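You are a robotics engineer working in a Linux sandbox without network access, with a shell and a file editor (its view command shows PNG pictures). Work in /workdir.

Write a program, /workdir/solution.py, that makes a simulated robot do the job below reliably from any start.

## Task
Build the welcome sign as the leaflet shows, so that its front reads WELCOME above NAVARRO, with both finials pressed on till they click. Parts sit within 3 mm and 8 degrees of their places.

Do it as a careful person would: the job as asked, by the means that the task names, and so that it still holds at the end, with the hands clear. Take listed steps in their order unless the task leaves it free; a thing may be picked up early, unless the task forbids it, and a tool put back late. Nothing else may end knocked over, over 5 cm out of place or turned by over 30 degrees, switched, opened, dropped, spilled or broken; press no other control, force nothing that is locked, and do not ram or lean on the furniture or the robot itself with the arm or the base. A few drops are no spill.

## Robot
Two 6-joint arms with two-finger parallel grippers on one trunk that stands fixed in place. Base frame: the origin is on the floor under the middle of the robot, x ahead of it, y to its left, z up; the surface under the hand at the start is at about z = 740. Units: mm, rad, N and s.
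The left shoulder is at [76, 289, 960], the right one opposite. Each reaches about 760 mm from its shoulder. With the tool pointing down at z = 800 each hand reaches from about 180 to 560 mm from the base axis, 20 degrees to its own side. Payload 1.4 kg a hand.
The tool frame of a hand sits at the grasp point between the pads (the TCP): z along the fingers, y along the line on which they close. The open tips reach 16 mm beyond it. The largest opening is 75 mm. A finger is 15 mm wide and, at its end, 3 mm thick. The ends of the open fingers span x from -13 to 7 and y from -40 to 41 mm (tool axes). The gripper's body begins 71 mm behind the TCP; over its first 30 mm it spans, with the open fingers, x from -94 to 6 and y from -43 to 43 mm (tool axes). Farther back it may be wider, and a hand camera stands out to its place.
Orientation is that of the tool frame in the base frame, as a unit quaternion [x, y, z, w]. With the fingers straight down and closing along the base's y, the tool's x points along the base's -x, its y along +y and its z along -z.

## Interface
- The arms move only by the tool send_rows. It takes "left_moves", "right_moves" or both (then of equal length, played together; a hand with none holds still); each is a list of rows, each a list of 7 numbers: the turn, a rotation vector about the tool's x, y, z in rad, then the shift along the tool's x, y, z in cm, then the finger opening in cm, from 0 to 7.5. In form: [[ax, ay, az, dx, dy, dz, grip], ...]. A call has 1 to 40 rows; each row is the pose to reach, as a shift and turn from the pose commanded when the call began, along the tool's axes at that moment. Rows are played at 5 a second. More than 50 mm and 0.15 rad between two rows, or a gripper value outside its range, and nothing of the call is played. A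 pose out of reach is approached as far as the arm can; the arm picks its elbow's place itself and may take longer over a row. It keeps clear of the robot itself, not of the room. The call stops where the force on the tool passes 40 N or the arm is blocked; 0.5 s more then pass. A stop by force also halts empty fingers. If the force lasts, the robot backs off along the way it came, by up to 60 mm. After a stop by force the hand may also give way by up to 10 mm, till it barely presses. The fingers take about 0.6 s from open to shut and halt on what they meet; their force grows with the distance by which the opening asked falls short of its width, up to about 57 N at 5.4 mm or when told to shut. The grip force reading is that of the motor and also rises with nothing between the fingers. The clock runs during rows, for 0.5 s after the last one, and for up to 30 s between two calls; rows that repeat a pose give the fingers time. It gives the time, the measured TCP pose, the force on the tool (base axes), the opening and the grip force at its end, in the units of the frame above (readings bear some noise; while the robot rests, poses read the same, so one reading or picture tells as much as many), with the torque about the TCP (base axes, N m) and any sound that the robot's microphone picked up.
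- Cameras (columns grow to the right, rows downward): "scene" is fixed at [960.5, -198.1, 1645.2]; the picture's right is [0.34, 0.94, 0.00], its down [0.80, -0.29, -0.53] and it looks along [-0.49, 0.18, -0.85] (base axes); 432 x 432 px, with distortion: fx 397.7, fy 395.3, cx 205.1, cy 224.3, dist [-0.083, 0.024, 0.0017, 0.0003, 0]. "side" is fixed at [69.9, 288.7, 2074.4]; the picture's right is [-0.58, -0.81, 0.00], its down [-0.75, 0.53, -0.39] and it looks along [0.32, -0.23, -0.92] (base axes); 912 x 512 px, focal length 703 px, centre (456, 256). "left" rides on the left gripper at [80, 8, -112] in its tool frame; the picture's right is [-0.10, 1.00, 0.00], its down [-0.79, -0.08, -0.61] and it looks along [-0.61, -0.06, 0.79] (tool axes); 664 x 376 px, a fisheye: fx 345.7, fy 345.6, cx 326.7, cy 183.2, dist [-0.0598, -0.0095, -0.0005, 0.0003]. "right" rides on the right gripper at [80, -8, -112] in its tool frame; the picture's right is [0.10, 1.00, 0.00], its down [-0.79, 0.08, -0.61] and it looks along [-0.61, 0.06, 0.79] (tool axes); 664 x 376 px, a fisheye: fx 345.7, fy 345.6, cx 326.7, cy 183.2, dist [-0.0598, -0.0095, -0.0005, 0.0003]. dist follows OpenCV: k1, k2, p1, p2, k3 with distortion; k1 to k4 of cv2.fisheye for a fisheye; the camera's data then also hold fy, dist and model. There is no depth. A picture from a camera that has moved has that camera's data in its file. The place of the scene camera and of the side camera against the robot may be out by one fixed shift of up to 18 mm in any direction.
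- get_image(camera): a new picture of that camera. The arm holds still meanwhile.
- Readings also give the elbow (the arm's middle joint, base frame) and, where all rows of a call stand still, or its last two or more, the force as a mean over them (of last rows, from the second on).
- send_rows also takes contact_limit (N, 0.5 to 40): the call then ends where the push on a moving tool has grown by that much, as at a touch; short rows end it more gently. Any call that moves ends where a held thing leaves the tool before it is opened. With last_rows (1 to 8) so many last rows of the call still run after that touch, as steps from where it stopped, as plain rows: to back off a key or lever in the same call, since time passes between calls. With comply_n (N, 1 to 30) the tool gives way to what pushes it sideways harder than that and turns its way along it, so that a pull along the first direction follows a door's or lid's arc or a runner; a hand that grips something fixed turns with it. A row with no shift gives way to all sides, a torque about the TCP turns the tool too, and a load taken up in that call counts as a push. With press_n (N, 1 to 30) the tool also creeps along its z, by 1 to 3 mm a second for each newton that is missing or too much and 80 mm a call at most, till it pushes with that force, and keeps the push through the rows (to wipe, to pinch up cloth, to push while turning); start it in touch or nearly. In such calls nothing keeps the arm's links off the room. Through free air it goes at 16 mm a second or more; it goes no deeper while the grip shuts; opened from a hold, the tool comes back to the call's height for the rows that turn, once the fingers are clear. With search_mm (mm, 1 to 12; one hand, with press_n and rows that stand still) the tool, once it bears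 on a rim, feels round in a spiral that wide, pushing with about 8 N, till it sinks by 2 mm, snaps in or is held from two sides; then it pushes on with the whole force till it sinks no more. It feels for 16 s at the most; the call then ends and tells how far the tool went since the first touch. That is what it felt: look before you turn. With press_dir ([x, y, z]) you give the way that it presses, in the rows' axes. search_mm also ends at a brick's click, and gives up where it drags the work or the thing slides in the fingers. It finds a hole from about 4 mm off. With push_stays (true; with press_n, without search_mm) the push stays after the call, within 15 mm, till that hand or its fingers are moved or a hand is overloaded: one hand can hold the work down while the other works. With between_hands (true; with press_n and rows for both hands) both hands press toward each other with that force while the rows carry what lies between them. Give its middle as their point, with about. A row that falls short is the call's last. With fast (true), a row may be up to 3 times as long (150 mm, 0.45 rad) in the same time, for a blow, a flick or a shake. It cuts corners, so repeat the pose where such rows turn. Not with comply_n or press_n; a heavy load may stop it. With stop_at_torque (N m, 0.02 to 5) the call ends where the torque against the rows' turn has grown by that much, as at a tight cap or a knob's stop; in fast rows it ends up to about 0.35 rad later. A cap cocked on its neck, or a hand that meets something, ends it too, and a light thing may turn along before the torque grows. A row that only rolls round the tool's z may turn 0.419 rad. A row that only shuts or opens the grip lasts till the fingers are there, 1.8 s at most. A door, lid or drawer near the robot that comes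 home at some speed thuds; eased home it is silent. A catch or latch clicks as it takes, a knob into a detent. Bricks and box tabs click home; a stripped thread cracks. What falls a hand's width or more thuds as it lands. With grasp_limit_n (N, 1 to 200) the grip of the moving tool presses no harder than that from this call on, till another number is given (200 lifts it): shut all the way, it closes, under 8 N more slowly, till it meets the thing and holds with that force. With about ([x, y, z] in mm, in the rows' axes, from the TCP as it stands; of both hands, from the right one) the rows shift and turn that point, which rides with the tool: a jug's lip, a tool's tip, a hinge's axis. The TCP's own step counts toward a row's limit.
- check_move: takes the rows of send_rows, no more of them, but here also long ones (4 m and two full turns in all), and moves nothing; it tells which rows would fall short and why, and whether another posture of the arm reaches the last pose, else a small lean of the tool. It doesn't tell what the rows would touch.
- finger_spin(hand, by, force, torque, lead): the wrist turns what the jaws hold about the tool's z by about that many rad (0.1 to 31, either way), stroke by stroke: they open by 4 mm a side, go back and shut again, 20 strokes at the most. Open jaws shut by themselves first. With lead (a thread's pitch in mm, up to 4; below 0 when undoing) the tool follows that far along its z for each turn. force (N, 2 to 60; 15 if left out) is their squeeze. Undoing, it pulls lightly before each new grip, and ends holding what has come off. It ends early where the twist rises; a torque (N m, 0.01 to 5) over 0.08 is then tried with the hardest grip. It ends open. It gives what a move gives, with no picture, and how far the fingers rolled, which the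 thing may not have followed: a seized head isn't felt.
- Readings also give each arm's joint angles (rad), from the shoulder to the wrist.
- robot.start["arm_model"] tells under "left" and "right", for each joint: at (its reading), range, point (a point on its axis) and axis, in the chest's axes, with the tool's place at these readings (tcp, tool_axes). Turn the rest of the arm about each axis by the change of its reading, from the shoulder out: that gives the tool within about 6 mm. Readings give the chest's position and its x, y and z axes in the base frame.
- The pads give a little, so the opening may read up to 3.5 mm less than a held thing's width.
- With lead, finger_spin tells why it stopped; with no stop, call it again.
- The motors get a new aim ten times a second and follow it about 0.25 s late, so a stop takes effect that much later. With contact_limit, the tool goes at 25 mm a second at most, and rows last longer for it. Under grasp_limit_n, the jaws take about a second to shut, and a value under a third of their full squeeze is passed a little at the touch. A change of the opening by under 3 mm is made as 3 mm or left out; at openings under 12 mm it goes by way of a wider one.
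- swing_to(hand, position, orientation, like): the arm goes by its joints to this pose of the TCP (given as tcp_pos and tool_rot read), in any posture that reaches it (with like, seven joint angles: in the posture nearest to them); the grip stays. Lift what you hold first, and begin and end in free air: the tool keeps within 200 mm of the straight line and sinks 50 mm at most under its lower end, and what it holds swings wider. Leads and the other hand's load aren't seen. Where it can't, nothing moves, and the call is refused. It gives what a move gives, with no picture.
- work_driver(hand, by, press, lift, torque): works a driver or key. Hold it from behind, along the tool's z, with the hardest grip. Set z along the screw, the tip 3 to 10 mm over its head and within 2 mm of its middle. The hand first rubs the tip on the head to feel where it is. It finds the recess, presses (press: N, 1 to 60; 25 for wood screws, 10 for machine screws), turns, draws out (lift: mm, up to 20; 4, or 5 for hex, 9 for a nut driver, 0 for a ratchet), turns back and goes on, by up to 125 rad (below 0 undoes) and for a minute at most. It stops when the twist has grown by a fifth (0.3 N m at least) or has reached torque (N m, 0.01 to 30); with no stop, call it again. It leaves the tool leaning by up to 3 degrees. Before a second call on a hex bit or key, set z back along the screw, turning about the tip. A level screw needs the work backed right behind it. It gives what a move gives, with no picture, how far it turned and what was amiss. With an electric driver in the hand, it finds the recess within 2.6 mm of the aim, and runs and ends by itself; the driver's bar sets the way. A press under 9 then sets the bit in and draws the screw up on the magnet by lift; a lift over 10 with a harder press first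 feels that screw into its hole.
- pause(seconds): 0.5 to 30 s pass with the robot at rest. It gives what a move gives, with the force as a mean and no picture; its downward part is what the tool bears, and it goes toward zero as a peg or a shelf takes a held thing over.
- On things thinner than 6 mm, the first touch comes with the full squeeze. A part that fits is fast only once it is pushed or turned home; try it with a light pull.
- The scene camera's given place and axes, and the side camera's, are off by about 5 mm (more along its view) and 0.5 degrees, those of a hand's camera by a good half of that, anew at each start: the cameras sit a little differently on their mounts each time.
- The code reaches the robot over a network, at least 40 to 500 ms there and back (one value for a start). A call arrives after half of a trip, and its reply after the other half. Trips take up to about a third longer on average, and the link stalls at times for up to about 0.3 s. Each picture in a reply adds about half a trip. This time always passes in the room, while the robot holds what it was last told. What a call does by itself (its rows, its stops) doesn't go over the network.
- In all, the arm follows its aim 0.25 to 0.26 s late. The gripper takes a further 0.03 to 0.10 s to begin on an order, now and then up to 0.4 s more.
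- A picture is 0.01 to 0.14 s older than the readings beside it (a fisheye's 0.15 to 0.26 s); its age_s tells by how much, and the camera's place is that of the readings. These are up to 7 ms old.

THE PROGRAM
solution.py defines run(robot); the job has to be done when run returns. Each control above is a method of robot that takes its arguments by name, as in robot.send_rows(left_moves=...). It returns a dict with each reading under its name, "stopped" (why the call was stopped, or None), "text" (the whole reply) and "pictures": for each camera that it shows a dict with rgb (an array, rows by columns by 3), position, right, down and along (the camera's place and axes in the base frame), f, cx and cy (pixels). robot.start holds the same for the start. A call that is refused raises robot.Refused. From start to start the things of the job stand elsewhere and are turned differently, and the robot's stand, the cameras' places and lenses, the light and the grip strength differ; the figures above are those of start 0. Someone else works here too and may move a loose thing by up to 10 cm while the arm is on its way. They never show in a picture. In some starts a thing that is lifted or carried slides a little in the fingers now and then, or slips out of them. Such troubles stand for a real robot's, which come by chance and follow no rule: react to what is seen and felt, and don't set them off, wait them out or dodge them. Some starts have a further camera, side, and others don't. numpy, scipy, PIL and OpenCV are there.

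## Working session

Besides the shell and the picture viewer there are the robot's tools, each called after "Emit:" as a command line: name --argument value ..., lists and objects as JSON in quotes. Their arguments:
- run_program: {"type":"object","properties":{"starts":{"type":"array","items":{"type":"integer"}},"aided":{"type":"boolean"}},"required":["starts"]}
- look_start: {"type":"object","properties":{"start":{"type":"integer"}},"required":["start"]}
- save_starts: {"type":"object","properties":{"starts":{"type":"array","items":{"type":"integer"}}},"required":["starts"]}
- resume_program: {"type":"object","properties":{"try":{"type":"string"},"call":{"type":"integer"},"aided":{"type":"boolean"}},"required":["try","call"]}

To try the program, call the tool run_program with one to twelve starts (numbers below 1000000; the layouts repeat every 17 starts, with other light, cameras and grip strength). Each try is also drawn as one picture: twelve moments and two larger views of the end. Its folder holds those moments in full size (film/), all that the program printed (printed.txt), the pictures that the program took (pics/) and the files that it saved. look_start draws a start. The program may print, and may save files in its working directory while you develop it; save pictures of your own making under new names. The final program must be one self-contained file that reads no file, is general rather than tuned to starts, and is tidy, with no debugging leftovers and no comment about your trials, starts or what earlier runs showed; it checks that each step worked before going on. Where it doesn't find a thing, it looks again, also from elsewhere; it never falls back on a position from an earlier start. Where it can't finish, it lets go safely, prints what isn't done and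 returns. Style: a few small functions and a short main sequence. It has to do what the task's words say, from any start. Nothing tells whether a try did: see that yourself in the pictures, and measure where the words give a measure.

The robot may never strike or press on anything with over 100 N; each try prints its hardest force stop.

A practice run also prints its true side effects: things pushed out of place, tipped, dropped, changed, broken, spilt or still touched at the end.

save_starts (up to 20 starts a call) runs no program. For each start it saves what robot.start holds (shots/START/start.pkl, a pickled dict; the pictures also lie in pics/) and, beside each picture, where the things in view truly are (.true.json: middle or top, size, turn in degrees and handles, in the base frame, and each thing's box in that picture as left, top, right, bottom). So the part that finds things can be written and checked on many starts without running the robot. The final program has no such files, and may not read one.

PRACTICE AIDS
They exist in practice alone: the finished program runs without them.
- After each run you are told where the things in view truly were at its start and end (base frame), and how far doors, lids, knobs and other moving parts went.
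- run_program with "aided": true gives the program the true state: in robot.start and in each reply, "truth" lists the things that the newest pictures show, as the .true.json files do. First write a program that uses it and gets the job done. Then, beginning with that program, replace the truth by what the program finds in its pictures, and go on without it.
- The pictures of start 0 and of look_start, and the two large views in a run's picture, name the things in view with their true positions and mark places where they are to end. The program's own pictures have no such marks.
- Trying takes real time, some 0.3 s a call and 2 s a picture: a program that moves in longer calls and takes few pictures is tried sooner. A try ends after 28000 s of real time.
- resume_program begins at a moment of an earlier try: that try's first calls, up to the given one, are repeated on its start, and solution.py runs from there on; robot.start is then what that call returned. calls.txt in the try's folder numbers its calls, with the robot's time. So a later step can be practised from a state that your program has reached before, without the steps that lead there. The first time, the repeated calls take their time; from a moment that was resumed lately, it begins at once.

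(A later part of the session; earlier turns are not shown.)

```bash
cd /workdir && cat src/10_geometry.py src/20_parts.py src/30_vision.py
```

```text
"""Builds the welcome sign: WELCOME on the rail above NAVARRO on the base.

The arms first calibrate themselves on the sign's base. Every part is then found by fitting
its edges in the hand cameras, before it is taken, while it is held and after it is let go.
Lengths are in mm, poses are 4 x 4 matrices in the robot's base frame.
"""
import contextlib
import functools
import itertools

import cv2
import numpy as np
from scipy.optimize import least_squares, linear_sum_assignment
from scipy.spatial.transform import Rotation

cv2.setNumThreads(1)

TABLE = 740.0
DICE = np.random.default_rng(0)


class Trouble(Exception):
    """A step did not work out, and is worth another try."""


class Stuck(Exception):
    """The job cannot be taken further."""


LIMIT = [10]


def log(*words):
    pass


# ---------------------------------------------------------------- poses

def pose(R=np.eye(3), p=(0, 0, 0)):
    M = np.eye(4)
    M[:3, :3], M[:3, 3] = R, p
    return M


def shift(x=0.0, y=0.0, z=0.0):
    return pose(p=(x, y, z))


def turn(x=0.0, y=0.0, z=0.0):
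    """A turn given as a rotation vector in degrees."""
    return pose(cv2.Rodrigues(np.radians([x, y, z]))[0])


def nudge(step):
    """The pose for a shift (mm) and a rotation vector (degrees)."""
    return shift(*step[:3]) @ turn(*step[3:6])


def step_of(M):
    return np.r_[M[:3, 3], Rotation.from_matrix(M[:3, :3]).as_rotvec(degrees=True)]


def inv(M):
    return np.linalg.inv(M)


def apply(M, points):
    return np.asarray(points, float) @ M[:3, :3].T + M[:3, 3]


def unit(v):
    return v / np.maximum(np.linalg.norm(v, axis=-1, keepdims=True), 1e-9)


def heading(M):
    """The direction of a pose's x axis on the table, in degrees."""
    return np.degrees(np.arctan2(M[1, 0], M[0, 0]))


def tilt(M):
    return np.degrees(np.arccos(np.clip(M[2, 2], -1, 1)))


def level(M, z):
    """The pose set upright at a height."""
    return shift(*M[:2, 3], z) @ turn(z=heading(M))


def blend(A, B, t):
    """The pose a share t of the straight way from A to B."""
    spin = step_of(inv(A) @ B)[3:] * t
    return pose((A @ turn(*spin))[:3, :3], A[:3, 3] + (B[:3, 3] - A[:3, 3]) * t)


def aim(position, yaw=0.0, lean=0.0):
    """A tool pose that points down and leans outward, toward the direction yaw."""
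    return shift(*position) @ turn(z=yaw) @ turn(y=180 - lean)


def ramp(x, low, high):
    return np.clip((x - low) / (high - low), 0, 1)


# ---------------------------------------------------------------- kinematics

UPPER_ARM, FOREARM, FOREARM_BEND = 264.0, np.hypot(245, 60), np.degrees(np.arctan2(60, 245))
WRIST, REACH, CRANK = 74.0, 166.2, 44.0
JOINT_LOW = np.array([-110, -85, FOREARM_BEND + 14, -86, -85, -115])
JOINT_HIGH = np.array([110, 115, 170, 86, 85, 115])


def hinge(axis, degrees):
    """Turns about the x, y or z axis (0, 1 or 2), for one angle or many."""
    i, j, angle = (axis + 1) % 3, (axis + 2) % 3, np.radians(degrees)
    M = np.zeros(np.shape(angle) + (4, 4))
    M[..., i, i] = M[..., j, j] = np.cos(angle)
    M[..., j, i], M[..., i, j], M[..., axis, axis], M[..., 3, 3] = np.sin(angle), -np.sin(angle), 1, 1
    return M


LINKS = ((2, shift(20)), (1, shift(z=UPPER_ARM) @ turn(y=-90)), (1, shift(245, 0, 60)), (1, shift(WRIST)),
         (2, np.eye(4)), (0, shift(REACH, 0, -CRANK) @ turn(y=90)))


def forward(side, q):
    """Tool poses for joint angles in degrees (one set or many); side is 1 for the left arm, -1 for the right."""
    M = shift(60, 300 * side, 960)
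    for joint, (axis, link) in enumerate(LINKS):
        M = M @ hinge(axis, q[..., joint]) @ link
    return M


def inverse(side, M):
    """Joint angles for tool poses (one or many); a pose too far away gives a stretched arm."""
    x, y, z, p = (M[..., :3, i] for i in range(4))
    wx, wy, wz = np.moveaxis(p - REACH * z - CRANK * x - [60, 300 * side, 960], -1, 0)
    swing = np.arctan2(wy, wx)
    out = np.stack([np.cos(swing), np.sin(swing), 0 * swing], -1)
    across = np.cross([0, 0, 1], out)
    yaw = np.arcsin(np.clip((z * across).sum(-1), -1, 1))
    pitch = np.arctan2(-z[..., 2], (z * out).sum(-1))
    up = out * np.sin(pitch)[..., None] + np.cos(pitch)[..., None] * [0, 0, 1]
    roll = np.arctan2((y * up).sum(-1), -(x * up).sum(-1))
    r, h = np.hypot(wx, wy) - 20 - WRIST * np.cos(pitch), wz + WRIST * np.sin(pitch)
    bend = np.arccos(np.clip((r * r + h * h - UPPER_ARM ** 2 - FOREARM ** 2) / (2 * UPPER_ARM * FOREARM), -1, 1))
    lift = np.arctan2(r, h) - np.arctan2(FOREARM * np.sin(bend), UPPER_ARM + FOREARM * np.cos(bend))
    elbow = bend + np.radians(FOREARM_BEND)
    return np.degrees(np.stack([swing, lift, elbow, pitch - lift - elbow + np.pi / 2, yaw, roll], -1))


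# ---------------------------------------------------------------- the parts

OUTLINE, CREASE, HOLE = range(3)
COLOURS = WHITE, WOOD, PALE, BRASS, GREEN, BLACK = range(6)
PITCH, SLOT, SLOT_DEPTH, POST_X, ROW_Y = 38.0, (32.8, 16.8), 12.0, 150.0, 34.0
TENON, SHOULDER, POST_TOP, PIN, PIN_END = 15.0, 81.0, 116.0, 4.9, 13.0
BALL, BALL_Z, COLLAR, COLLAR_Z = 12.0, 24.0, 10.5, 12.0
FINGER = ((16, -2, 3), (0, -15, 5.7), (-11, -22, 7.6), (-45, -45, 23), (-72, -70, 36))  # z, back edge's x, thickness


def edge_rows(points, along, inward, kind, colour):
    """Edge samples as rows: point, direction, way into the face beside it, kind, colour of that face."""
    rows = np.empty((len(points), 11))
    rows[:, :3], rows[:, 3:6], rows[:, 6:9], rows[:, 9], rows[:, 10] = points, along, inward, kind, colour
    return rows


def line(a, b, inward, kind, colour, gap=3.0):
    a, b = np.array(a, float), np.array(b, float)
    length = np.linalg.norm(b - a)
    share = np.linspace(1.5 / length, 1 - 1.5 / length, int(np.clip(length / gap, 3, 45)))
    return edge_rows(a + share[:, None] * (b - a), (b - a) / length, inward, kind, colour)


def circle(count):
    angle = np.arange(count) * 2 * np.pi / count
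    return np.c_[np.cos(angle), np.sin(angle), 0 * angle], np.c_[-np.sin(angle), np.cos(angle), 0 * angle]


class Box:
    def __init__(self, size, centre, colour):
        self.half, self.centre, self.colour = np.array(size) / 2, np.array(centre, float), colour

    def edges(self, eye):
        rows = []
        for (i, j), si, sj in itertools.product(((0, 1), (0, 2), (1, 2)), (-1, 1), (-1, 1)):
            one, other, along = np.eye(3)[i] * si, np.eye(3)[j] * sj, np.eye(3)[3 - i - j] * self.half
            middle = self.centre + (one + other) * self.half
            facing = unit(eye - middle) @ np.c_[one, other]
            if facing.max() > 0 and not 0 < facing.min() < 0.08:
                inward = -other if facing[0] > facing[1] else -one
                rows.append(line(middle - along, middle + along, inward, int(facing.min() > 0), self.colour))
        return np.vstack(rows)


class Rod:
    """A cylinder along z."""

    def __init__(self, radius, low, high, colour, x=0.0, y=0.0):
        self.radius, self.colour = radius, colour
        self.half = np.array([0.85 * radius, 0.85 * radius, (high - low) / 2])
        self.centre = np.array([x, y, (low + high) / 2])

    def edges(self, eye):
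        eye, up = eye - self.centre, self.half * [0, 0, 1]
        out, along = circle(20)
        near = (unit(eye - out * self.radius) * out).sum(1)
        rows = []
        for end in (-up, up):
            cap_seen = (eye - end) @ end > 0
            keep = (near < -0.2) if cap_seen else (near > 0.2)
            inward = -out[keep] if cap_seen else -unit(end)
            rows.append(edge_rows(self.centre + end + out[keep] * self.radius, along[keep], inward, OUTLINE, self.colour))
        spread = np.arccos(min(self.radius / max(np.hypot(*eye[:2]), 1e-6), 1))
        for angle in np.arctan2(eye[1], eye[0]) + np.array([-spread, spread]):
            rim = np.array([np.cos(angle), np.sin(angle), 0]) * self.radius
            rows.append(line(self.centre + rim - up, self.centre + rim + up, -unit(rim), OUTLINE, self.colour, 2))
        return np.vstack(rows)


class Ball:
    def __init__(self, radius, z, colour):
        self.radius, self.colour = radius, colour
        self.half, self.centre = np.full(3, 0.72 * radius), np.array([0, 0, z])

    def edges(self, eye):
        way = unit(eye - self.centre)
        first = unit(np.cross(way, [0.3, 0.5, 0.8]))
        out, along = (v @ np.array([first, np.cross(way, first), way]) for v in circle(48))
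        return edge_rows(self.centre + out * self.radius, along, -out, OUTLINE, self.colour)[out[:, 2] > -0.33]


def square_hole(x, y, size):
    corners = np.array([(-1, -1, 0), (1, -1, 0), (1, 1, 0), (-1, 1, 0)]) * [*size, 0] / 2 + [x, y, 0]
    return np.vstack([line(a, b, unit((a + b) / 2 - [x, y, 0]), HOLE, WOOD)
                      for a, b in zip(corners, np.roll(corners, -1, 0))])


def round_hole(x, radius):
    out, along = circle(16)
    return edge_rows(out * radius + [x, 0, 0], along, out, HOLE, WOOD)


def skin(centre, half, gap):
    """Points on the surface of a box."""
    grid = np.array(list(itertools.product(*(np.linspace(-1, 1, int(2 * h / gap) + 2) for h in half))))
    return centre + grid[np.abs(grid).max(1) == 1] * half


class Shape:
    """A part's solids and the holes in its top. x runs along the rows, y to the sign's back, z up."""

    def __init__(self, name, solids, holes=(), symmetry=1):
        self.name, self.solids, self.holes = name, solids, list(holes)
        self.points = np.vstack([skin(solid.centre, solid.half, 14) for solid in solids])
        self.turns = np.array([turn(z=360 * i / symmetry) for i in range(symmetry)])

    def edges(self, eye):
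        return np.vstack([solid.edges(eye) for solid in self.solids] + (self.holes if eye[2] > 0 else []))


class Fingers:
    """The outer edges and the ends of the wide open fingers, in the tool frame."""
    solids = []

    def edges(self, eye):
        rows = []
        for s in (-1, 1):
            end, knee, root = np.array([(6.5, 40.5, 15), (6.7, 45, -11.3), (7.1, 50.8, -26)]) * [1, s, 1]
            rows += [line(end, knee, [0, -s, 0], OUTLINE, BLACK, 1.5), line(knee, root, [0, -s, 0], OUTLINE, BLACK, 1.5),
                     edge_rows(np.tile([6.5, 38.3 * s, 16], (4, 1)), [0, 1, 0], [0, 0, -1], OUTLINE, BLACK)]
        return np.vstack(rows)


def post_solids(x=0.0, y=0.0, z=0.0):
    return [Box((23.7, 23.7, SHOULDER - TENON), (x, y, z + (SHOULDER + TENON) / 2), WOOD),
            Box((15.6, 15.6, TENON), (x, y, z + TENON / 2), WOOD), Rod(PIN, z + SHOULDER, z + POST_TOP, PALE, x, y)]


BASE = Shape("base", [Box((344, 116, 26), (0, 0, -13), WOOD)],
             [square_hole(PITCH * i, -ROW_Y, SLOT) for i in range(-3, 4)]
             + [square_hole(x, ROW_Y, (16.4, 16.4)) for x in (-POST_X, POST_X)])
RAIL = Shape("rail", [Box((344, 32, 22), (0, 0, -11), WOOD)],
             [square_hole(PITCH * i, 0, SLOT) for i in range(-3, 4)] + [round_hole(x, 5.5) for x in (-POST_X, POST_X)], 2)
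BLOCK = Shape("letter", [Box((31.8, 15.8, 45.8), (0, 0, 23), WHITE)])
POST = Shape("post", post_solids(), symmetry=4)
FINIAL = Shape("finial", [Ball(BALL, BALL_Z, BRASS), Rod(COLLAR, 0, COLLAR_Z, BRASS)], symmetry=24)
HOLDER = Shape("holder", [Box((140, 70, 24), (0, 0, 12), PALE)])
BASE_WITH_POSTS = Shape("base", BASE.solids + post_solids(-POST_X, ROW_Y, -TENON) + post_solids(POST_X, ROW_Y, -TENON))
RAIL_WITH_PINS = Shape("rail", RAIL.solids + [Rod(PIN, 0, PIN_END, PALE, x) for x in (-POST_X, POST_X)], RAIL.holes[:7])


class Part:
    """A part and where it is: on its own, or against the part or the arm that holds it."""

    def __init__(self, shape, where, scores=None):
        self.shape, self.scores, self.letter, self.clicked = shape, scores, "", False
        self.put(where)

    def put(self, where, host=None):
        self.host, self.local = host, inv(host.pose) @ where if host else where

    @property
    def pose(self):
        return self.host.pose @ self.local if self.host else self.local

    @property
    def middle(self):
        return apply(self.pose, middle_of(self.shape))

    def __str__(self):
        return f"{self.shape.name} {self.letter}".strip()


def middle_of(shape):
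    return shape.solids[0].centre if shape.solids else np.zeros(3)


def blocked(points, eye, parts):
    """Which of the points are hidden from the eye by these parts."""
    hidden = np.zeros(len(points), bool)
    for part in parts:
        into = inv(part.pose)
        start, way = apply(into, eye), (points - eye) @ into[:3, :3].T + 1e-9
        for solid in part.shape.solids:
            ends = (solid.centre - start + np.array([[[-1]], [[1]]]) * (solid.half - 0.3)) / way
            enter, leave = ends.min(0).max(1), ends.max(0).min(1)
            hidden |= (enter < leave) & (enter < 1) & (leave > 0)
    return hidden


def distances(points, part):
    """How far each of the points lies outside a part."""
    local = apply(inv(part.pose), points)
    beyond = np.array([np.abs(local - solid.centre) - solid.half for solid in part.shape.solids])
    return (np.linalg.norm(np.maximum(beyond, 0), axis=-1) + np.minimum(beyond.max(-1), 0)).min(0)


def resting(shape, facing=np.eye(4)):
    """The pose of a part that rests on the origin, turned that way."""
    points = apply(facing, shape.points)
    return shift(*-(points.min(0) + points.max(0))[:2] / 2, -points[:, 2].min()) @ facing
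# ---------------------------------------------------------------- pictures

def hand_hulls(opening):
    """Convex pieces, as points in the tool frame, that cover the gripper as its own camera sees it."""
    hulls = [list(itertools.product((-94, 9), np.linspace(-62, 62, 9), (-70, -105)))]
    for s in (-1, 1):
        rings = [[(x, s * (opening / 2 + y), z) for x in (back, 7) for y in (0, thick)] for z, back, thick in FINGER]
        hulls += [a + b for a, b in zip(rings, rings[1:])]
    return [np.array(hull, float) for hull in hulls]


def table_colour(rgb):
    """The colour of the green table in a camera's picture."""
    smooth = cv2.GaussianBlur(rgb.astype(np.float32), (0, 0), 2) + 1
    red, green = smooth[..., 0], smooth[..., 1]
    lit = green > 50
    greenest = np.percentile((red / green)[lit], 15)
    return np.median(smooth[lit & (red / green < greenest + 0.06)], axis=0)


class View:
    """A hand camera's picture, with the camera's pose and maps of the colours in it."""

    def __init__(self, picture, camera, table, mount, opening):
        self.focal = np.array([picture["f"], picture["fy"]])
        self.middle, self.bend = np.array([picture["cx"], picture["cy"]]), np.array(picture["dist"])
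        self.camera, self.tool = camera, camera @ inv(mount)
        self.rgb, self.balance = np.ascontiguousarray(picture["rgb"], np.uint8), np.float32([0.81, 1, 0.835] / table)
        red, green, blue = cv2.split(cv2.GaussianBlur(self.rgb * self.balance, (0, 0), 0.8) + 0.06)
        warm, cold = np.log(red / green), np.log(blue / green)
        neutral = ramp(warm, -0.13, -0.07) * ramp(warm, 0.16, 0.10) * ramp(cold, -0.3, -0.2)
        brass = ramp(cold, -0.42, -0.55) * ramp(warm, 0.5, 0.4) * ramp(warm, -0.1, 0.0)
        colours = (neutral, ramp(warm, 0.15, 0.27), ramp(warm, 0.0, 0.08) * ramp(cold, -0.1, -0.2),
                   brass, ramp(warm, -0.07, -0.13) * (1 - brass), ramp(green, 0.75, 0.55))
        self.colours = [np.uint8(255 * colour) for colour in colours]
        self.lens = self.lens_mask()
        self.clear = blank(self.lens, (self.project(apply(self.tool, hull)) for hull in hand_hulls(opening)))
        self.clear = cv2.erode(self.clear, np.ones((3, 3)))

    def lens_mask(self):
        """Where the fisheye's circle holds a picture."""
        inside = np.zeros(self.rgb.shape[:2], np.uint8)
        cv2.circle(inside, tuple(int(c) for c in self.middle), int(0.93 * self.focal[0]), 255, -1)
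        inside[:4], inside[-4:], inside[:, :4], inside[:, -4:] = 0, 0, 0, 0
        return inside

    @property
    def eye(self):
        return self.camera[:3, 3]

    def project(self, points):
        x, y, z = np.moveaxis((points - self.eye) @ self.camera[:3, :3], -1, 0)
        radius = np.hypot(x, y) + 1e-9
        angle = np.minimum(np.arctan2(radius, z), 1.45)
        scale = angle * np.polyval([*self.bend[::-1], 1], angle * angle) / radius
        return np.stack([x * scale, y * scale], -1) * self.focal + self.middle

    def light(self, pixels):
        """The picture at these pixels, balanced so that the table has the same colour in every camera."""
        return sample(self.rgb, pixels, cv2.INTER_CUBIC) * 255 * self.balance

    def shows(self, points):
        """Which of the points lie in the picture and clear of the gripper."""
        return sample(self.clear, self.project(np.reshape(points, (1, -1, 3))))[0] > 0.99

    def pixels_at(self, height):
        """Where the places of the table's map, raised by a height, lie in the picture."""
        coarse = self.project(plane(shift(z=TABLE + height), MAP_X[::2] + CELL / 2, MAP_Y[::2] + CELL / 2))
        return cv2.resize(np.float32(coarse), (len(MAP_X), len(MAP_Y)))


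def blank(mask, groups):
    """A copy of a mask, with the convex hull of each group of pixels set to 0."""
    mask = mask.copy()
    for pixels in groups:
        cv2.fillConvexPoly(mask, cv2.convexHull(np.int32(pixels.round())), 0)
    return mask


def sample(image, pixels, smooth=cv2.INTER_LINEAR):
    """The image's values, from 0 to 1, at pixels given as an array of shape (n, m, 2)."""
    return cv2.remap(image, np.float32(pixels), None, smooth) / np.float32(255)


def plane(M, xs, ys):
    """The grid of points xs by ys in a pose's x-y plane."""
    return apply(M, np.stack([*np.meshgrid(xs, ys), np.zeros((len(ys), len(xs)))], -1))


# ---------------------------------------------------------------- fitting a shape's edges

STEP = 0.5
SWEEPS = np.kron(np.eye(6), np.linspace(-3.5, 3.5, 30)[:, None])


class Scan:
    """How strongly a view shows an edge along the normal of each visible edge sample of a shape."""

    def __init__(self, view, shape, where, others, reach):
        rows = shape.edges(apply(inv(where), view.eye))
        points = apply(where, rows[:, :3])
        pixels = view.project(points)
        clear = view.lens if isinstance(shape, Fingers) else view.clear
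        seen = (sample(clear, pixels[None])[0] > 0.99) & ~blocked(points, view.eye, [Part(shape, where), *others])
        for part in (part for part in others if part.host and shape.holes):
            seen &= (rows[:, 9] != HOLE) | (distances(points, part) > 3)
        rows, self.points, self.pixels = rows[seen], points[seen], pixels[seen]
        self.count = len(rows)
        if not self.count:
            return
        along, inward = (view.project(self.points + 0.1 * rows[:, i:i + 3] @ where[:3, :3].T) - self.pixels for i in (3, 6))
        along = unit(along)
        self.normals = along[:, ::-1] * [1, -1]
        self.normals *= np.where((self.normals * inward).sum(1) > 0, -1, 1)[:, None]
        self.offsets = np.arange(-reach - 3, reach + 3.01, STEP)
        across = self.pixels[:, None] + self.offsets[:, None] * self.normals[:, None]
        profile = sum(view.light(across + k * along[:, None]) for k in (-1, 0, 1)) / 3
        inside = np.zeros(across.shape[:2], np.float32)
        for colour in np.unique(rows[:, 10]).astype(int):
            inside[rows[:, 10] == colour] = sample(view.colours[colour], across[rows[:, 10] == colour])
        inside = np.maximum(inside, 0.8 * ramp(profile.max(-1), 0.2, 0.1))
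        self.lit = profile.max((1, 2)) > 0.25
        drop = profile[:, 4:-8] - profile[:, 8:-4]
        self.slope = np.where(rows[:, 9:10] == HOLE, np.maximum(drop[..., 0], 0), np.linalg.norm(drop, axis=-1))
        fitting = np.maximum(inside[:, :-12], inside[:, 2:-10])
        fitting = np.where(rows[:, 9:10] == CREASE, np.minimum(fitting, inside[:, 10:-2]), fitting)
        level = np.minimum(profile[:, 4:-8].max(-1), profile[:, 8:-4].max(-1))
        self.strength = fitting * self.slope / (self.slope + 0.04 + 0.08 * level)
        self.offsets = self.offsets[6:-6]
        arms = self.points - apply(where, middle_of(shape))
        moves = [np.eye(3)[i] for i in range(3)] + [np.radians(np.cross(np.eye(3)[i], arms)) for i in range(3)]
        self.gain = np.stack([((view.project(self.points + 0.1 * m) - self.pixels) * self.normals).sum(1) * 10
                              for m in moves], 1)

    def peaks(self):
        """Each sample's best edge: its offset in pixels and its strength."""
        before, at, after = self.slope[:, :-2], self.slope[:, 1:-1], self.slope[:, 2:]
        worth = self.strength[:, 1:-1] * ((at >= before) & (at > after))
        best = (worth * np.exp(-0.7 * (self.offsets[1:-1] / self.offsets[-1]) ** 2)).argmax(1)
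        i = np.arange(self.count)
        a, b, c = before[i, best], at[i, best], after[i, best]
        finer = np.clip(0.5 * (a - c) / np.minimum(a - 2 * b + c, -1e-9), -1, 1)
        return self.offsets[best + 1] + finer * STEP, worth[i, best]


def moved(where, shape, step):
    """The pose after a step along and about the base frame's axes through the shape's middle."""
    middle = apply(where, middle_of(shape))
    return shift(*middle) @ nudge(step) @ shift(*-middle) @ where


class Fit:
    """The pose at which a shape's edges lie best on those in the views.

    doubt holds the standard deviations of the guess, along and about the given axes. share tells
    how many of the visible edge samples were met, and count how many there are.
    """

    def __init__(self, views, shape, guess, doubt, others=(), axes=np.eye(3), search=True):
        self.shape, self.others, self.pose = shape, others, guess
        self.views = views
        self.spread = np.kron(np.eye(2), axes) * np.array(doubt, float)
        self.state, self.share, self.count = np.zeros(6), 0.0, 0
        if search:
            self.search(guess)
        for _ in range(5):
            if self.refine(guess, 3.5) < 0.5:
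                break
        self.refine(guess, 2.0)

    def scans(self, reach):
        return [s for s in (Scan(v, self.shape, self.pose, self.others, reach) for v in self.views) if s.count]

    def search(self, guess):
        """Tries many poses within the doubt, ever closer around the best ones."""
        dice = np.random.default_rng(0)
        for width, reach in ((1.0, 24), (0.4, 10)):
            scans = self.scans(reach)
            if not scans:
                return
            gain = np.vstack([s.gain for s in scans]) @ self.spread
            strength = np.vstack([s.strength for s in scans])
            telling = (gain @ inv(gain.T @ gain + 10 * np.eye(6)) * gain).sum(1)
            weight = (telling / telling.sum() + 1 / len(gain)) / 2
            tries = dice.normal(size=(700, 6)) * width
            for blur in (3, 2, 1.5, 1):
                soft = np.pad(cv2.GaussianBlur(np.float32(strength), (13, 1), blur), ((0, 0), (1, 1)))
                column = np.clip(np.rint((tries @ gain.T + reach) / STEP).astype(int) + 1, 0, soft.shape[1] - 1)
                worth = soft[np.arange(len(soft)), column] @ weight - 0.004 * ((self.state + tries) ** 2).sum(1)
                best = tries[np.argsort(-worth)[:14]]
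                near = np.repeat(best, 22, 0) + dice.normal(size=(308, 6)) * 0.1 * width * blur
                tries = np.vstack([best, near, best[0] + SWEEPS * width])
            self.state = self.state + best[0]
            self.pose = moved(guess, self.shape, self.spread @ self.state)

    def refine(self, guess, reach):
        """Moves the edges onto the nearest ones seen; returns how many pixels they went."""
        scans = self.scans(reach)
        self.count = sum(s.lit.sum() for s in scans)
        if not self.count:
            return 0
        gain = np.vstack([s.gain for s in scans]) @ self.spread
        offset, strength = np.hstack([s.peaks() for s in scans])
        change = np.zeros(6)
        for width in np.geomspace(reach / 2, reach / 4, 5):
            weight = ramp(strength, 0.15, 0.6) / (1 + ((offset - gain @ change) / width) ** 2) ** 2
            change = np.linalg.solve(gain.T @ (gain * weight[:, None]) + np.eye(6), gain.T @ (weight * offset) - self.state)
        self.state = self.state + change
        self.pose = moved(guess, self.shape, self.spread @ self.state)
        met = (strength > 0.3) & (np.abs(offset - gain @ change) < 0.8)
        self.share = met[np.hstack([s.lit for s in scans])].mean()
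        return np.abs(gain @ change).max()

    @property
    def met(self):
        return self.share * self.count

    def good(self, share=0.55, count=25):
        return self.share >= share and self.count >= count
```

```bash
cd /workdir && cat src/33_read.py src/35_find.py src/40_arm.py src/45_calibrate.py
```

```text
# ---------------------------------------------------------------- reading a block's letter

GLYPHS = {  # width and height in mm, and strokes as x-y digit pairs on a grid from 0 to 8
    "A": (19, 22, "004880 2262"), "C": (19, 21, "827150301103051738587786"), "E": (16, 21, "80000888 0474"),
    "L": (15, 21, "080080"), "M": (18, 18, "0008418880"), "N": (16, 22, "00088088"),
    "O": (18, 19, "50718385775838170503113050"), "R": (17, 22, "00086887856303 4380"),
    "V": (19, 22, "084088"), "W": (20, 16, "0820476088")}
FACES = ((shift(0, -8, 29) @ turn(x=90), 1.0), (shift(0, 0, 46), 0.43))
FLIPS = (np.eye(4), turn(z=180), shift(z=46) @ turn(x=180), shift(z=46) @ turn(y=180))


def glyph(letter, size):
    """The letter as a dark-on-white picture of 27 by 29 pixels of a millimetre."""
    width, height, strokes = GLYPHS[letter]
    picture = np.full((29 * 4, 27 * 4), 255, np.uint8)
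    for stroke in strokes.split():
        points = (np.array(list(stroke), float).reshape(-1, 2) / 8 - 0.5) * [width, -height] * size
        cv2.polylines(picture, [np.int32(points * 4 + [54, 58])], False, 0, 14, cv2.LINE_AA)
    return cv2.GaussianBlur(np.float32(cv2.resize(picture, (27, 29), interpolation=cv2.INTER_AREA)), (0, 0), 1.0)


TEMPLATES = {letter: [glyph(letter, size) for size in (0.92, 1.0, 1.08)] for letter in GLYPHS}


def letter_scores(view, where, others=()):
    """How well each letter matches the front and top of a block at this pose; above 0 speaks for it."""
    scores = np.zeros(len(GLYPHS))
    for face, scale in FACES:
        grid = plane(where @ face, np.arange(-15, 16) * scale, np.arange(16, -17, -1) * scale)
        pixels = view.project(grid)
        detail = np.linalg.det([pixels[16, 17] - pixels[16, 16], pixels[17, 16] - pixels[16, 16]])
        inner = grid[5:-5:2, 5:-5:2].reshape(-1, 3)
        seen = (view.shows(inner) & ~blocked(inner, view.eye, others)).mean()
        if detail > 0.1 and seen > 0.9:
            picture = view.light(pixels).mean(-1)
            picture = np.minimum(picture / (cv2.blur(cv2.dilate(picture, np.ones((7, 7))), (7, 7)) + 0.02), 0.92)
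            match = [max(cv2.matchTemplate(picture, t, cv2.TM_CCOEFF_NORMED).max() for t in sizes) for sizes in TEMPLATES.values()]
            scores += (np.array(match) * ramp(picture[5:-5, 5:-5].std(), 0.02, 0.05) - 0.5) * min(detail, 1)
    return scores
# ---------------------------------------------------------------- finding parts on the table

CELL = 2.0
MAP_X, MAP_Y = np.arange(132, 900, CELL), np.arange(-680, 680, CELL)


def column_map(views, colour, heights, known=()):
    """For each place on the table, how many of the views show this colour at all the heights above it.

    What the known parts account for is left out.
    """
    bodies = [apply(part.pose, skin(solid.centre, solid.half + 2, 60))
              for part in known for solid in part.shape.solids if solid.colour == colour]
    total, seen = np.zeros((2, len(MAP_Y), len(MAP_X)), np.float32)
    for view in views:
        pixels, unknown = [view.pixels_at(height) for height in heights], blank(view.clear, map(view.project, bodies))
        clear = np.min([sample(unknown, p) for p in pixels], axis=0) * ramp(from_point(view.eye), 650, 350)
        total += clear * np.min([sample(view.colours[colour], p) for p in pixels], axis=0)
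        seen += clear
    return np.float32((total + 0.003) / (seen + 0.01))


def from_point(point):
    """A map of the distance from a point."""
    return np.hypot(*np.meshgrid(MAP_X - point[0], MAP_Y - point[1]))


def footprints(chart, size, yaws, least):
    """Poses on the table where the chart shows a rectangle of this size, the clearest first."""
    radius = int(np.hypot(*size) / 2 / CELL) + 4
    x, y = np.meshgrid(*[np.arange(-radius, radius + 1) * CELL] * 2)
    scores = []
    for yaw in np.radians(yaws):
        beyond = np.maximum(np.abs(x * np.cos(yaw) + y * np.sin(yaw)) - size[0] / 2,
                            np.abs(y * np.cos(yaw) - x * np.sin(yaw)) - size[1] / 2)
        inside, ring = ramp(beyond, 0.5, -1.5), (beyond > 1) & (beyond < 6)
        scores.append(cv2.filter2D(chart, -1, np.float32(inside / inside.sum() - 0.8 * ring / ring.sum())))
    best, which = np.max(scores, axis=0), np.argmax(scores, axis=0)
    rows, columns = np.nonzero((best > least) & (best == cv2.dilate(best, np.ones((7, 7)))))
    order = np.argsort(-best[rows, columns])
    return [shift(MAP_X[c], MAP_Y[r], TABLE) @ turn(z=yaws[which[r, c]]) for r, c in zip(rows[order], columns[order])]


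def find_base(view, doubt, others=()):
    """The fit of the sign's base wherever the view shows it, or None."""
    spots = footprints(column_map([view], WOOD, [26]), (344, 116), np.arange(-140, -39, 3), 0.25)
    fits = [Fit([view], BASE, spot @ shift(z=26), doubt, others) for spot in spots[:4]]
    return max((f for f in fits if f.good(0.5, 120)), key=lambda f: f.met, default=None)


def best_views(views, shape, where):
    """The views that show most of a part at this pose, the best first."""
    points = apply(where, shape.points)
    shown = {view: view.shows(points).mean() for view in views}
    return sorted((view for view in views if shown[view] > 0.65),
                  key=lambda view: np.linalg.norm(view.eye - points.mean(0)) / shown[view] ** 4)


def read_block(fits):
    """The block that these fits show, turned so that its letter reads right, with each letter's score."""
    first = fits[0].pose
    turns = [min(FLIPS, key=lambda flip: np.linalg.norm(step_of(inv(first) @ fit.pose @ flip))) for fit in fits]
    scores = np.array([sum(letter_scores(fit.views[0], fit.pose @ t @ flip, fit.others) for fit, t in zip(fits, turns))
                       for flip in FLIPS])
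    best = scores.max(1).argmax()
    return Part(BLOCK, first @ FLIPS[best], scores[best])


def cover(view, part, others):
    """How much of a part's body the view shows in its colour; 1 if the view cannot tell."""
    body = part.shape.solids[0]
    points = apply(part.pose, skin(body.centre, body.half * 0.6, 8))
    seen = view.shows(points) & ~blocked(points, view.eye, others)
    if seen.mean() < 0.7 or np.linalg.norm(part.middle - view.eye) > 330:
        return 1.0
    return sample(view.colours[body.colour], view.project(points[None, seen])).mean()


def part_at(views, shape, guesses, others):
    """The part that the views show near one of the guesses, or None. A fallen one has to show in two of them."""
    fallen = tilt(guesses[0]) > 45
    doubt = (5, 5, 0.5, 0.4, 0.4, 3 if shape in (RAIL, HOLDER) else 10)
    least = {POST: 0.62, FINIAL: 0.5}.get(shape, 0.7 if fallen else 0.58)
    fits = [Fit([view], shape, guess, doubt, others) for guess in guesses for view in best_views(views, shape, guess)[:3]]
    fits = sorted((fit for fit in fits if fit.good(least)), key=lambda fit: -fit.share)
    fits = [fit for fit in fits if np.linalg.norm(apply(fit.pose - fits[0].pose, middle_of(shape))) < 8]
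    if len(fits) > fallen:
        part = read_block(fits) if shape is BLOCK else Part(shape, fits[0].pose)
        return part if shape is not BLOCK or part.scores.max() > (-0.05 if fallen else 0.15) else None


FORWARD, BACKWARD, SIDEWAYS = turn(x=90), turn(x=-90), turn(y=90)
STANDING = (  # how parts stand or lie on the table: the heights to look for their colour at, their outline and their turns
    (RAIL, [21], (344, 32), [np.eye(4)]), (HOLDER, [23], (140, 70), [np.eye(4)]),
    (BLOCK, [10, 25, 40], (34, 20), [np.eye(4)]), (FINIAL, [8, 29], (22, 22), [np.eye(4)]),
    (POST, [28, 54, 80], (26, 26), [turn(z=yaw) for yaw in (0, 30, 60)]))
FALLEN = ((BLOCK, [4, 14], (32, 46), [FORWARD]), (BLOCK, [6, 28], (46, 18), [SIDEWAYS]),
          (FINIAL, [8, 16], (22, 36), [FORWARD, BACKWARD]), (POST, [6, 20], (24, 82), [FORWARD, BACKWARD]),
          (RAIL, [31], (344, 22), [FORWARD, BACKWARD]))
STOCK = {RAIL: 1, HOLDER: 1, BLOCK: 14, POST: 2, FINIAL: 2}


def lacking(parts, shape):
    return sum(part.shape is shape for part in parts) < STOCK[shape]


def guesses_for(views, parts, area, floor, shape, heights, size, facings):
    """Groups of poses at which the views may show a part of this shape, on a floor that high above the table."""
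    for holder in (part for part in parts if part.shape is HOLDER and shape is POST and tilt(facings[0]) < 45):
        yield from ([holder.pose @ shift(x, 0, 24 - TENON)] for x in (-35, 35))
    chart = column_map(views, shape.solids[0].colour, np.add(heights, floor), parts) * area
    for spot in footprints(chart, size, np.arange(-180, 0, 3 if shape is RAIL else 10), 0.25)[:2 * STOCK[shape] + 4]:
        yield [shift(z=floor) @ spot @ resting(shape, facing) for facing in facings]


def find_parts(views, parts, area, looks, floor=0):
    """Adds to the list of parts the lacking ones that the views show within an area of the table."""
    def vacant(part):
        foot = apply(part.pose, [0, 0, 22]) if part.shape is POST else part.middle
        return all(distances(np.array([part.middle, foot]), other).min() > 3 for other in parts)

    for shape, *look in looks:
        for guesses in guesses_for(views, parts, area, floor, shape, *look) if lacking(parts, shape) else ():
            if lacking(parts, shape) and vacant(Part(shape, guesses[0])):
                part = part_at(views, shape, guesses, list(parts))
                if part and vacant(part):
                    log("found", part, part.pose, np.sort([cover(view, part, parts) for view in views])[:3])
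                    parts.append(part)


def stray(views, parts, area):
    """The place where the views show the colour of a lacking part most clearly, or None."""
    colours = {shape.solids[0].colour for shape in (BLOCK, FINIAL, POST, RAIL) if lacking(parts, shape)}
    chart = cv2.blur(np.max([area * 0] + [area * column_map(views, colour, [10], parts) for colour in colours], axis=0), (9, 9))
    row, column = np.unravel_index(chart.argmax(), chart.shape)
    return np.array([MAP_X[column], MAP_Y[row], TABLE]) if chart.max() > 0.4 else None
# ---------------------------------------------------------------- the arms

OPEN = 75.0
STIFFNESS = np.array([80, 80, 80, 10, 10, 10])  # N m for each rad by which a joint is commanded past where it stands
STICTION = np.array([0.4, 0.55, -0.55, 1, 1, 1])  # degrees of shaking that free the joints of their friction
ERROR_DOUBT = np.array([0.7, 1, 1.5, 2.5, 2, 2] + [0.4, 0.4] + [10, 6, 4] + [1, 1, 1, 0.4, 0.4, 0.4])
NO_FORCE = np.zeros(3)


def camera_of(picture):
    axes = np.array([picture["right"], picture["down"], picture["along"]]).T
    return pose(Rotation.from_matrix(axes).as_matrix(), picture["position"])


def from_robot(tools, mount):
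    """The room that the hand and its camera have to the robot's stand and shoulders."""
    x, y, z = np.moveaxis((tools @ mount)[..., :3, 3], -1, 0)
    from_stand = np.hypot(np.maximum(x - 160, 0), np.maximum(z - 843, 0)) - 30
    return np.min([from_stand, np.hypot(x - 60, np.abs(y) - 300) - 110, tools[..., 0, 3] - 192], axis=0)


def eased(count):
    share = np.arange(1, count + 1) / count
    return share * share * (3 - 2 * share)


def row_count(start, goal, pace):
    step = step_of(inv(start) @ goal)
    return int(1.5 * max(np.linalg.norm(step[:3]) / pace, np.linalg.norm(step[3:]) / min(pace / 2, 7))) + 1


class Arm:
    """One arm with its camera. All its poses are true ones, corrected by the calibration."""

    def __init__(self, robot, name, side):
        self.robot, self.name, self.side = robot, name, side
        self.error, self.droop, self.strain, self.heard = np.zeros(len(ERROR_DOUBT)), np.zeros(6), 0, ""
        self.note(robot.start)
        picture = robot.start["pictures"][name]
        self.given_mount = self.mount = inv(self.read) @ camera_of(picture)
        self.table = table_colour(picture["rgb"])
        self.command, self.goal, self.grip, self.held = self.read, self.pose, OPEN, None
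        self.rest = aim((280, 420 * side, 955), 0, 5)

    def note(self, reply):
        self.reply = reply
        self.read = pose(Rotation.from_quat(reply[self.name + "_tool_rot"]).as_matrix(), reply[self.name + "_tcp_pos"])
        self.pose = self.corrected(self.read, self.error)
        self.opening = reply[self.name + "_gripper_width"]
        self.heard += str(reply.get("heard", ""))

    @staticmethod
    def joint_error(q, error):
        """Offsets of the joints and their sag under the arm's weight."""
        return error[:6] + [0, error[6] * np.sin(np.radians(q[1])), 0, error[7] * np.sin(np.radians(q[1:4].sum())), 0, 0]

    def corrected(self, read, error):
        q = inverse(self.side, read)
        true = forward(self.side, q + self.joint_error(q, error)) @ inv(forward(self.side, q)) @ read
        return shift(*error[8:11]) @ true @ nudge(error[11:])

    def true_joints(self, goals):
        return inverse(self.side, shift(*-self.error[8:11]) @ goals @ inv(nudge(self.error[11:])))

    def joints(self, goal):
        """The joints' readings with the tool at the goal, or as near as they allow."""
        q = self.true_joints(goal)
        return np.clip(q - self.joint_error(q, self.error), JOINT_LOW - 1.5, JOINT_HIGH + 1.5)

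    def tool_at(self, q):
        return self.corrected(forward(self.side, q), self.error)

    def from_robot(self, q):
        """The room to the robot's body at these joint readings, both as it is read and as it truly is."""
        true = shift(*self.error[8:11]) @ forward(self.side, q + self.error[:6])
        return np.minimum(from_robot(forward(self.side, q), self.given_mount), from_robot(true, self.mount) + 5)

    def leeway(self, goals):
        """Degrees that the nearest joint has left to its limit; below 0 a goal is out of reach or too near the robot."""
        q = self.true_joints(goals) - self.error[:6]
        return np.minimum(np.minimum(q - JOINT_LOW, JOINT_HIGH - q).min(-1), self.from_robot(q) - 2)

    def give(self, q, force, lever=NO_FORCE):
        """Degrees by which the soft joints give when the tool pushes with a force (N) at a lever from the TCP."""
        here = forward(self.side, q)
        moves = [forward(self.side, q + np.degrees(1e-4) * joint) @ inv(here) for joint in np.eye(6)]
        point = here[:3, 3] + lever
        return np.degrees([(apply(move, point) - point) @ force / 0.1 for move in moves] / STIFFNESS)

    def look(self):
        picture = self.robot.get_image(camera=self.name)["pictures"][self.name]
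        read = camera_of(picture) @ inv(self.given_mount)
        view = View(picture, self.corrected(read, self.error) @ self.mount, self.table, self.mount, self.opening)
        view.read, self.read, self.pose = read, read, view.tool
        return view

    def anchor(self):
        """Commands the arm outright, in free air, since rows count from the last commanded pose."""
        self.note(self.robot.swing_to(hand=self.name, position=self.command[:3, 3].tolist(),
                                      orientation=Rotation.from_matrix(self.command[:3, :3]).as_quat().tolist()))

    def play(self, angles):
        """Plays joint angles, one set a row."""
        if self.from_robot(np.array(angles)).min() < min(self.from_robot(inverse(self.side, self.read)) - 6, -8):
            self.goal = self.corrected(self.command, self.error)
            raise Trouble(f"the {self.name} hand would come too near the robot")
        self.strain = 0
        commands = in_small_steps(self.command, [forward(self.side, q + self.droop) for q in angles])
        for first in range(0, len(commands), 40):
            steps = [step_of(inv(self.command) @ command) for command in commands[first:first + 40]]
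            rows = [[*np.radians(s[3:]).tolist(), *(s[:3] / 10).tolist(), float(self.grip) / 10] for s in steps]
            self.note(self.robot.send_rows(**{self.name + "_moves": rows}))
            self.command = commands[first:first + 40][-1]
            if self.reply["stopped"] or "out of reach" in self.reply["text"]:
                short, self.command = np.linalg.norm((self.command - self.read)[:3, 3]), self.read
                if self.reply["stopped"] or short > 12:
                    self.goal = self.pose
                    raise Trouble(self.reply["stopped"] or f"the {self.name} arm fell short of its goal")

    def move(self, goal, pace=40.0):
        """Moves the tool along a straight line, by about pace mm a row at most."""
        angles = [self.joints(blend(self.goal, goal, share)) for share in eased(row_count(self.goal, goal, pace))]
        self.goal = goal
        self.play(angles + angles[-1:])

    def feel(self, *steps, lever=NO_FORCE, shake=0.7, calm=10):
        """Goes through steps of (goal, force, rows), shaking the joints so that friction bends neither way nor force."""
        angles, start, strain = [], self.goal, self.strain
        for goal, force, count in steps:
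            give = self.give(self.joints(goal), force, lever)
            angles += [self.joints(blend(start, goal, t)) + strain + (give - strain) * t for t in np.arange(1, count + 1) / count]
            start, strain = goal, give
        sizes = np.r_[np.full(len(angles), shake), np.linspace(shake, 0, calm + 1)]
        angles, self.goal = angles + angles[-1:] * (calm + 1), start
        self.play([q + STICTION * size * (-1) ** (i // 2) for i, (q, size) in enumerate(zip(angles, sizes))])
        self.strain = strain

    def settle(self, goal):
        """Brings the tool to a goal in free air as exactly as can be, and learns how far the arm droops there."""
        for _ in range(3):
            self.feel((goal, NO_FORCE, row_count(self.goal, goal, 12)))
            log("   settled", goal[:3, 3] - self.pose[:3, 3], self.droop)
            self.droop = np.clip(self.droop + 0.65 * (self.joints(goal) - inverse(self.side, self.read)), -2.5, 2.5)
            if np.linalg.norm(goal[:3, 3] - self.pose[:3, 3]) < 2.5:
                return

        self.grip = opening
        self.play([self.joints(self.goal)] * 4)


def in_small_steps(start, commands):
    """The commands with rows put in wherever a step would be too long for one."""
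    rows = []
    for command in commands:
        step = step_of(inv(start) @ command)
        count = int(max(np.linalg.norm(step[:3]) / 48, np.linalg.norm(step[3:]) / 8)) + 1
        rows += [blend(start, command, (i + 1) / count) for i in range(count)]
        start = command
    return rows
# ---------------------------------------------------------------- calibration

UNCALIBRATED = (10, 9, 9, 2.2, 2.2, 2.5)
HIGH = 935.0


def looking_at(arm, point, yaw, lean, distance):
    """The tool pose from which the camera sees the point clear of the fingers."""
    tool = aim((0, 0, 0), yaw, lean)
    return shift(*(point - apply(tool @ arm.mount, np.array([0, -0.25, 0.97]) * distance))) @ tool


def first_sight_of_base(arm):
    for x, y, yaw, lean in ((440, 120, -10, 22), (330, 80, -10, 8), (400, 160, -25, 12), (330, 0, 0, 15)):
        arm.move(aim((x, y * arm.side, HIGH + 25), yaw * arm.side, lean))
        view = arm.look()
        fit = find_base(view, UNCALIBRATED)
        if fit:
            return view, fit.pose
    raise Trouble("the sign's base was not found")


def varied_outlooks(arm, view, base, count):
    """Tool poses that show the whole base, in postures as unlike as can be, in a handy order."""
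    outline = apply(base, BASE.edges(np.array([0, 0, 200]))[::4, :3])
    goals = []
    for yaw, lean, along, across, far in np.random.default_rng(0).uniform((-75, -5, -80, -50, 200), (35, 45, 80, 50, 390), (900, 5)):
        goal = looking_at(arm, apply(base, [along, across, 0]), yaw * arm.side, lean, far)
        if goal[2, 3] > HIGH - 20 and goal[1, 3] * arm.side > -60 and goal[0, 3] < base[0, 3] + 40 and arm.leeway(goal) > 4:
            if view.shows(apply(view.tool @ inv(goal), outline)).mean() > 0.88:
                goals.append(goal)
    angles = inverse(arm.side, np.array([view.tool] + goals))
    apart = np.linalg.norm(angles[:, None] - angles, axis=-1)
    chosen, tour = [0], [0]
    for _ in goals[:count]:
        chosen.append(apart[chosen].min(0).argmax())
    while len(tour) < len(chosen):
        tour.append(min(set(chosen) - set(tour), key=lambda i: apart[tour[-1], i]))
    return [goals[i - 1] for i in tour[1:]]


def calibration_views(arm):
    """Views of the base from many sides, each with the base's pose in it."""
    view, base = first_sight_of_base(arm)
    sights = []
    for goal in varied_outlooks(arm, view, base, 10):
        arm.move(goal)
        view = arm.look()
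        fit = Fit([view], BASE, base, UNCALIBRATED)
        fit = fit if fit.good(0.78, 200) else find_base(view, UNCALIBRATED)
        if fit and fit.good(0.7, 200):
            sights.append((view, base := fit.pose))
    arm.move(arm.rest)
    return sights


def calibrate_mount(arm, views):
    """Finds where the camera sits against the fingers."""
    fits = [(view, Fit([view], Fingers(), view.tool, (4, 4, 4, 0, 0, 0))) for view in views]
    shifts = [(inv(view.tool) @ fit.pose)[:3, 3] for view, fit in fits if fit.good(0.6)]
    if shifts:
        arm.mount = shift(*-np.median(shifts, axis=0)) @ arm.mount


def calibrate(arms):
    """Finds the errors of both arms' joints and returns the pose of the base."""
    for arm in arms:
        arm.anchor()
        arm.move(arm.rest)
    for _ in range(3):
        sights = [calibration_views(arm) for arm in arms]
        if min(map(len, sights)) < 5:
            continue
        for arm, seen in zip(arms, sights):
            calibrate_mount(arm, [view for view, _ in seen])
        first = sights[0][0][1]
        doubt = np.r_[ERROR_DOUBT, ERROR_DOUBT]

        def base_at(x):
            return shift(x[-3], x[-2], TABLE + 26) @ turn(z=x[-1])

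        def misfits(x):
            return np.array([step_of(inv(base_at(x) @ inv(base) @ view.camera @ inv(arm.mount)) @ arm.corrected(view.read, error))
                             for arm, seen, error in zip(arms, sights, np.split(x[:-3], 2)) for view, base in seen])

        x = np.r_[0 * doubt, first[:2, 3], heading(first)]
        for loss in ("linear", "soft_l1"):
            x = least_squares(lambda x: np.r_[(misfits(x) / [1, 1, 1, 0.2, 0.2, 0.2]).ravel(), x[:-3] / doubt],
                              x, loss=loss, f_scale=1.5, diff_step=None, x_scale=np.r_[doubt, 3, 3, 1], max_nfev=8).x
        log("calibration", len(sights[0]), len(sights[1]), np.median(np.abs(misfits(x)), 0), np.abs(misfits(x)).max(0), x[:6], x[17:23])
        if np.percentile(np.linalg.norm(misfits(x)[:, :3], axis=1), 80) < 3:
            for arm, error in zip(arms, np.split(x[:-3], 2)):
                arm.error = error
                arm.note(arm.reply)
                arm.goal = arm.corrected(arm.command, error)
            return base_at(x)
    raise Trouble("the arms could not be calibrated on the sign's base")
```

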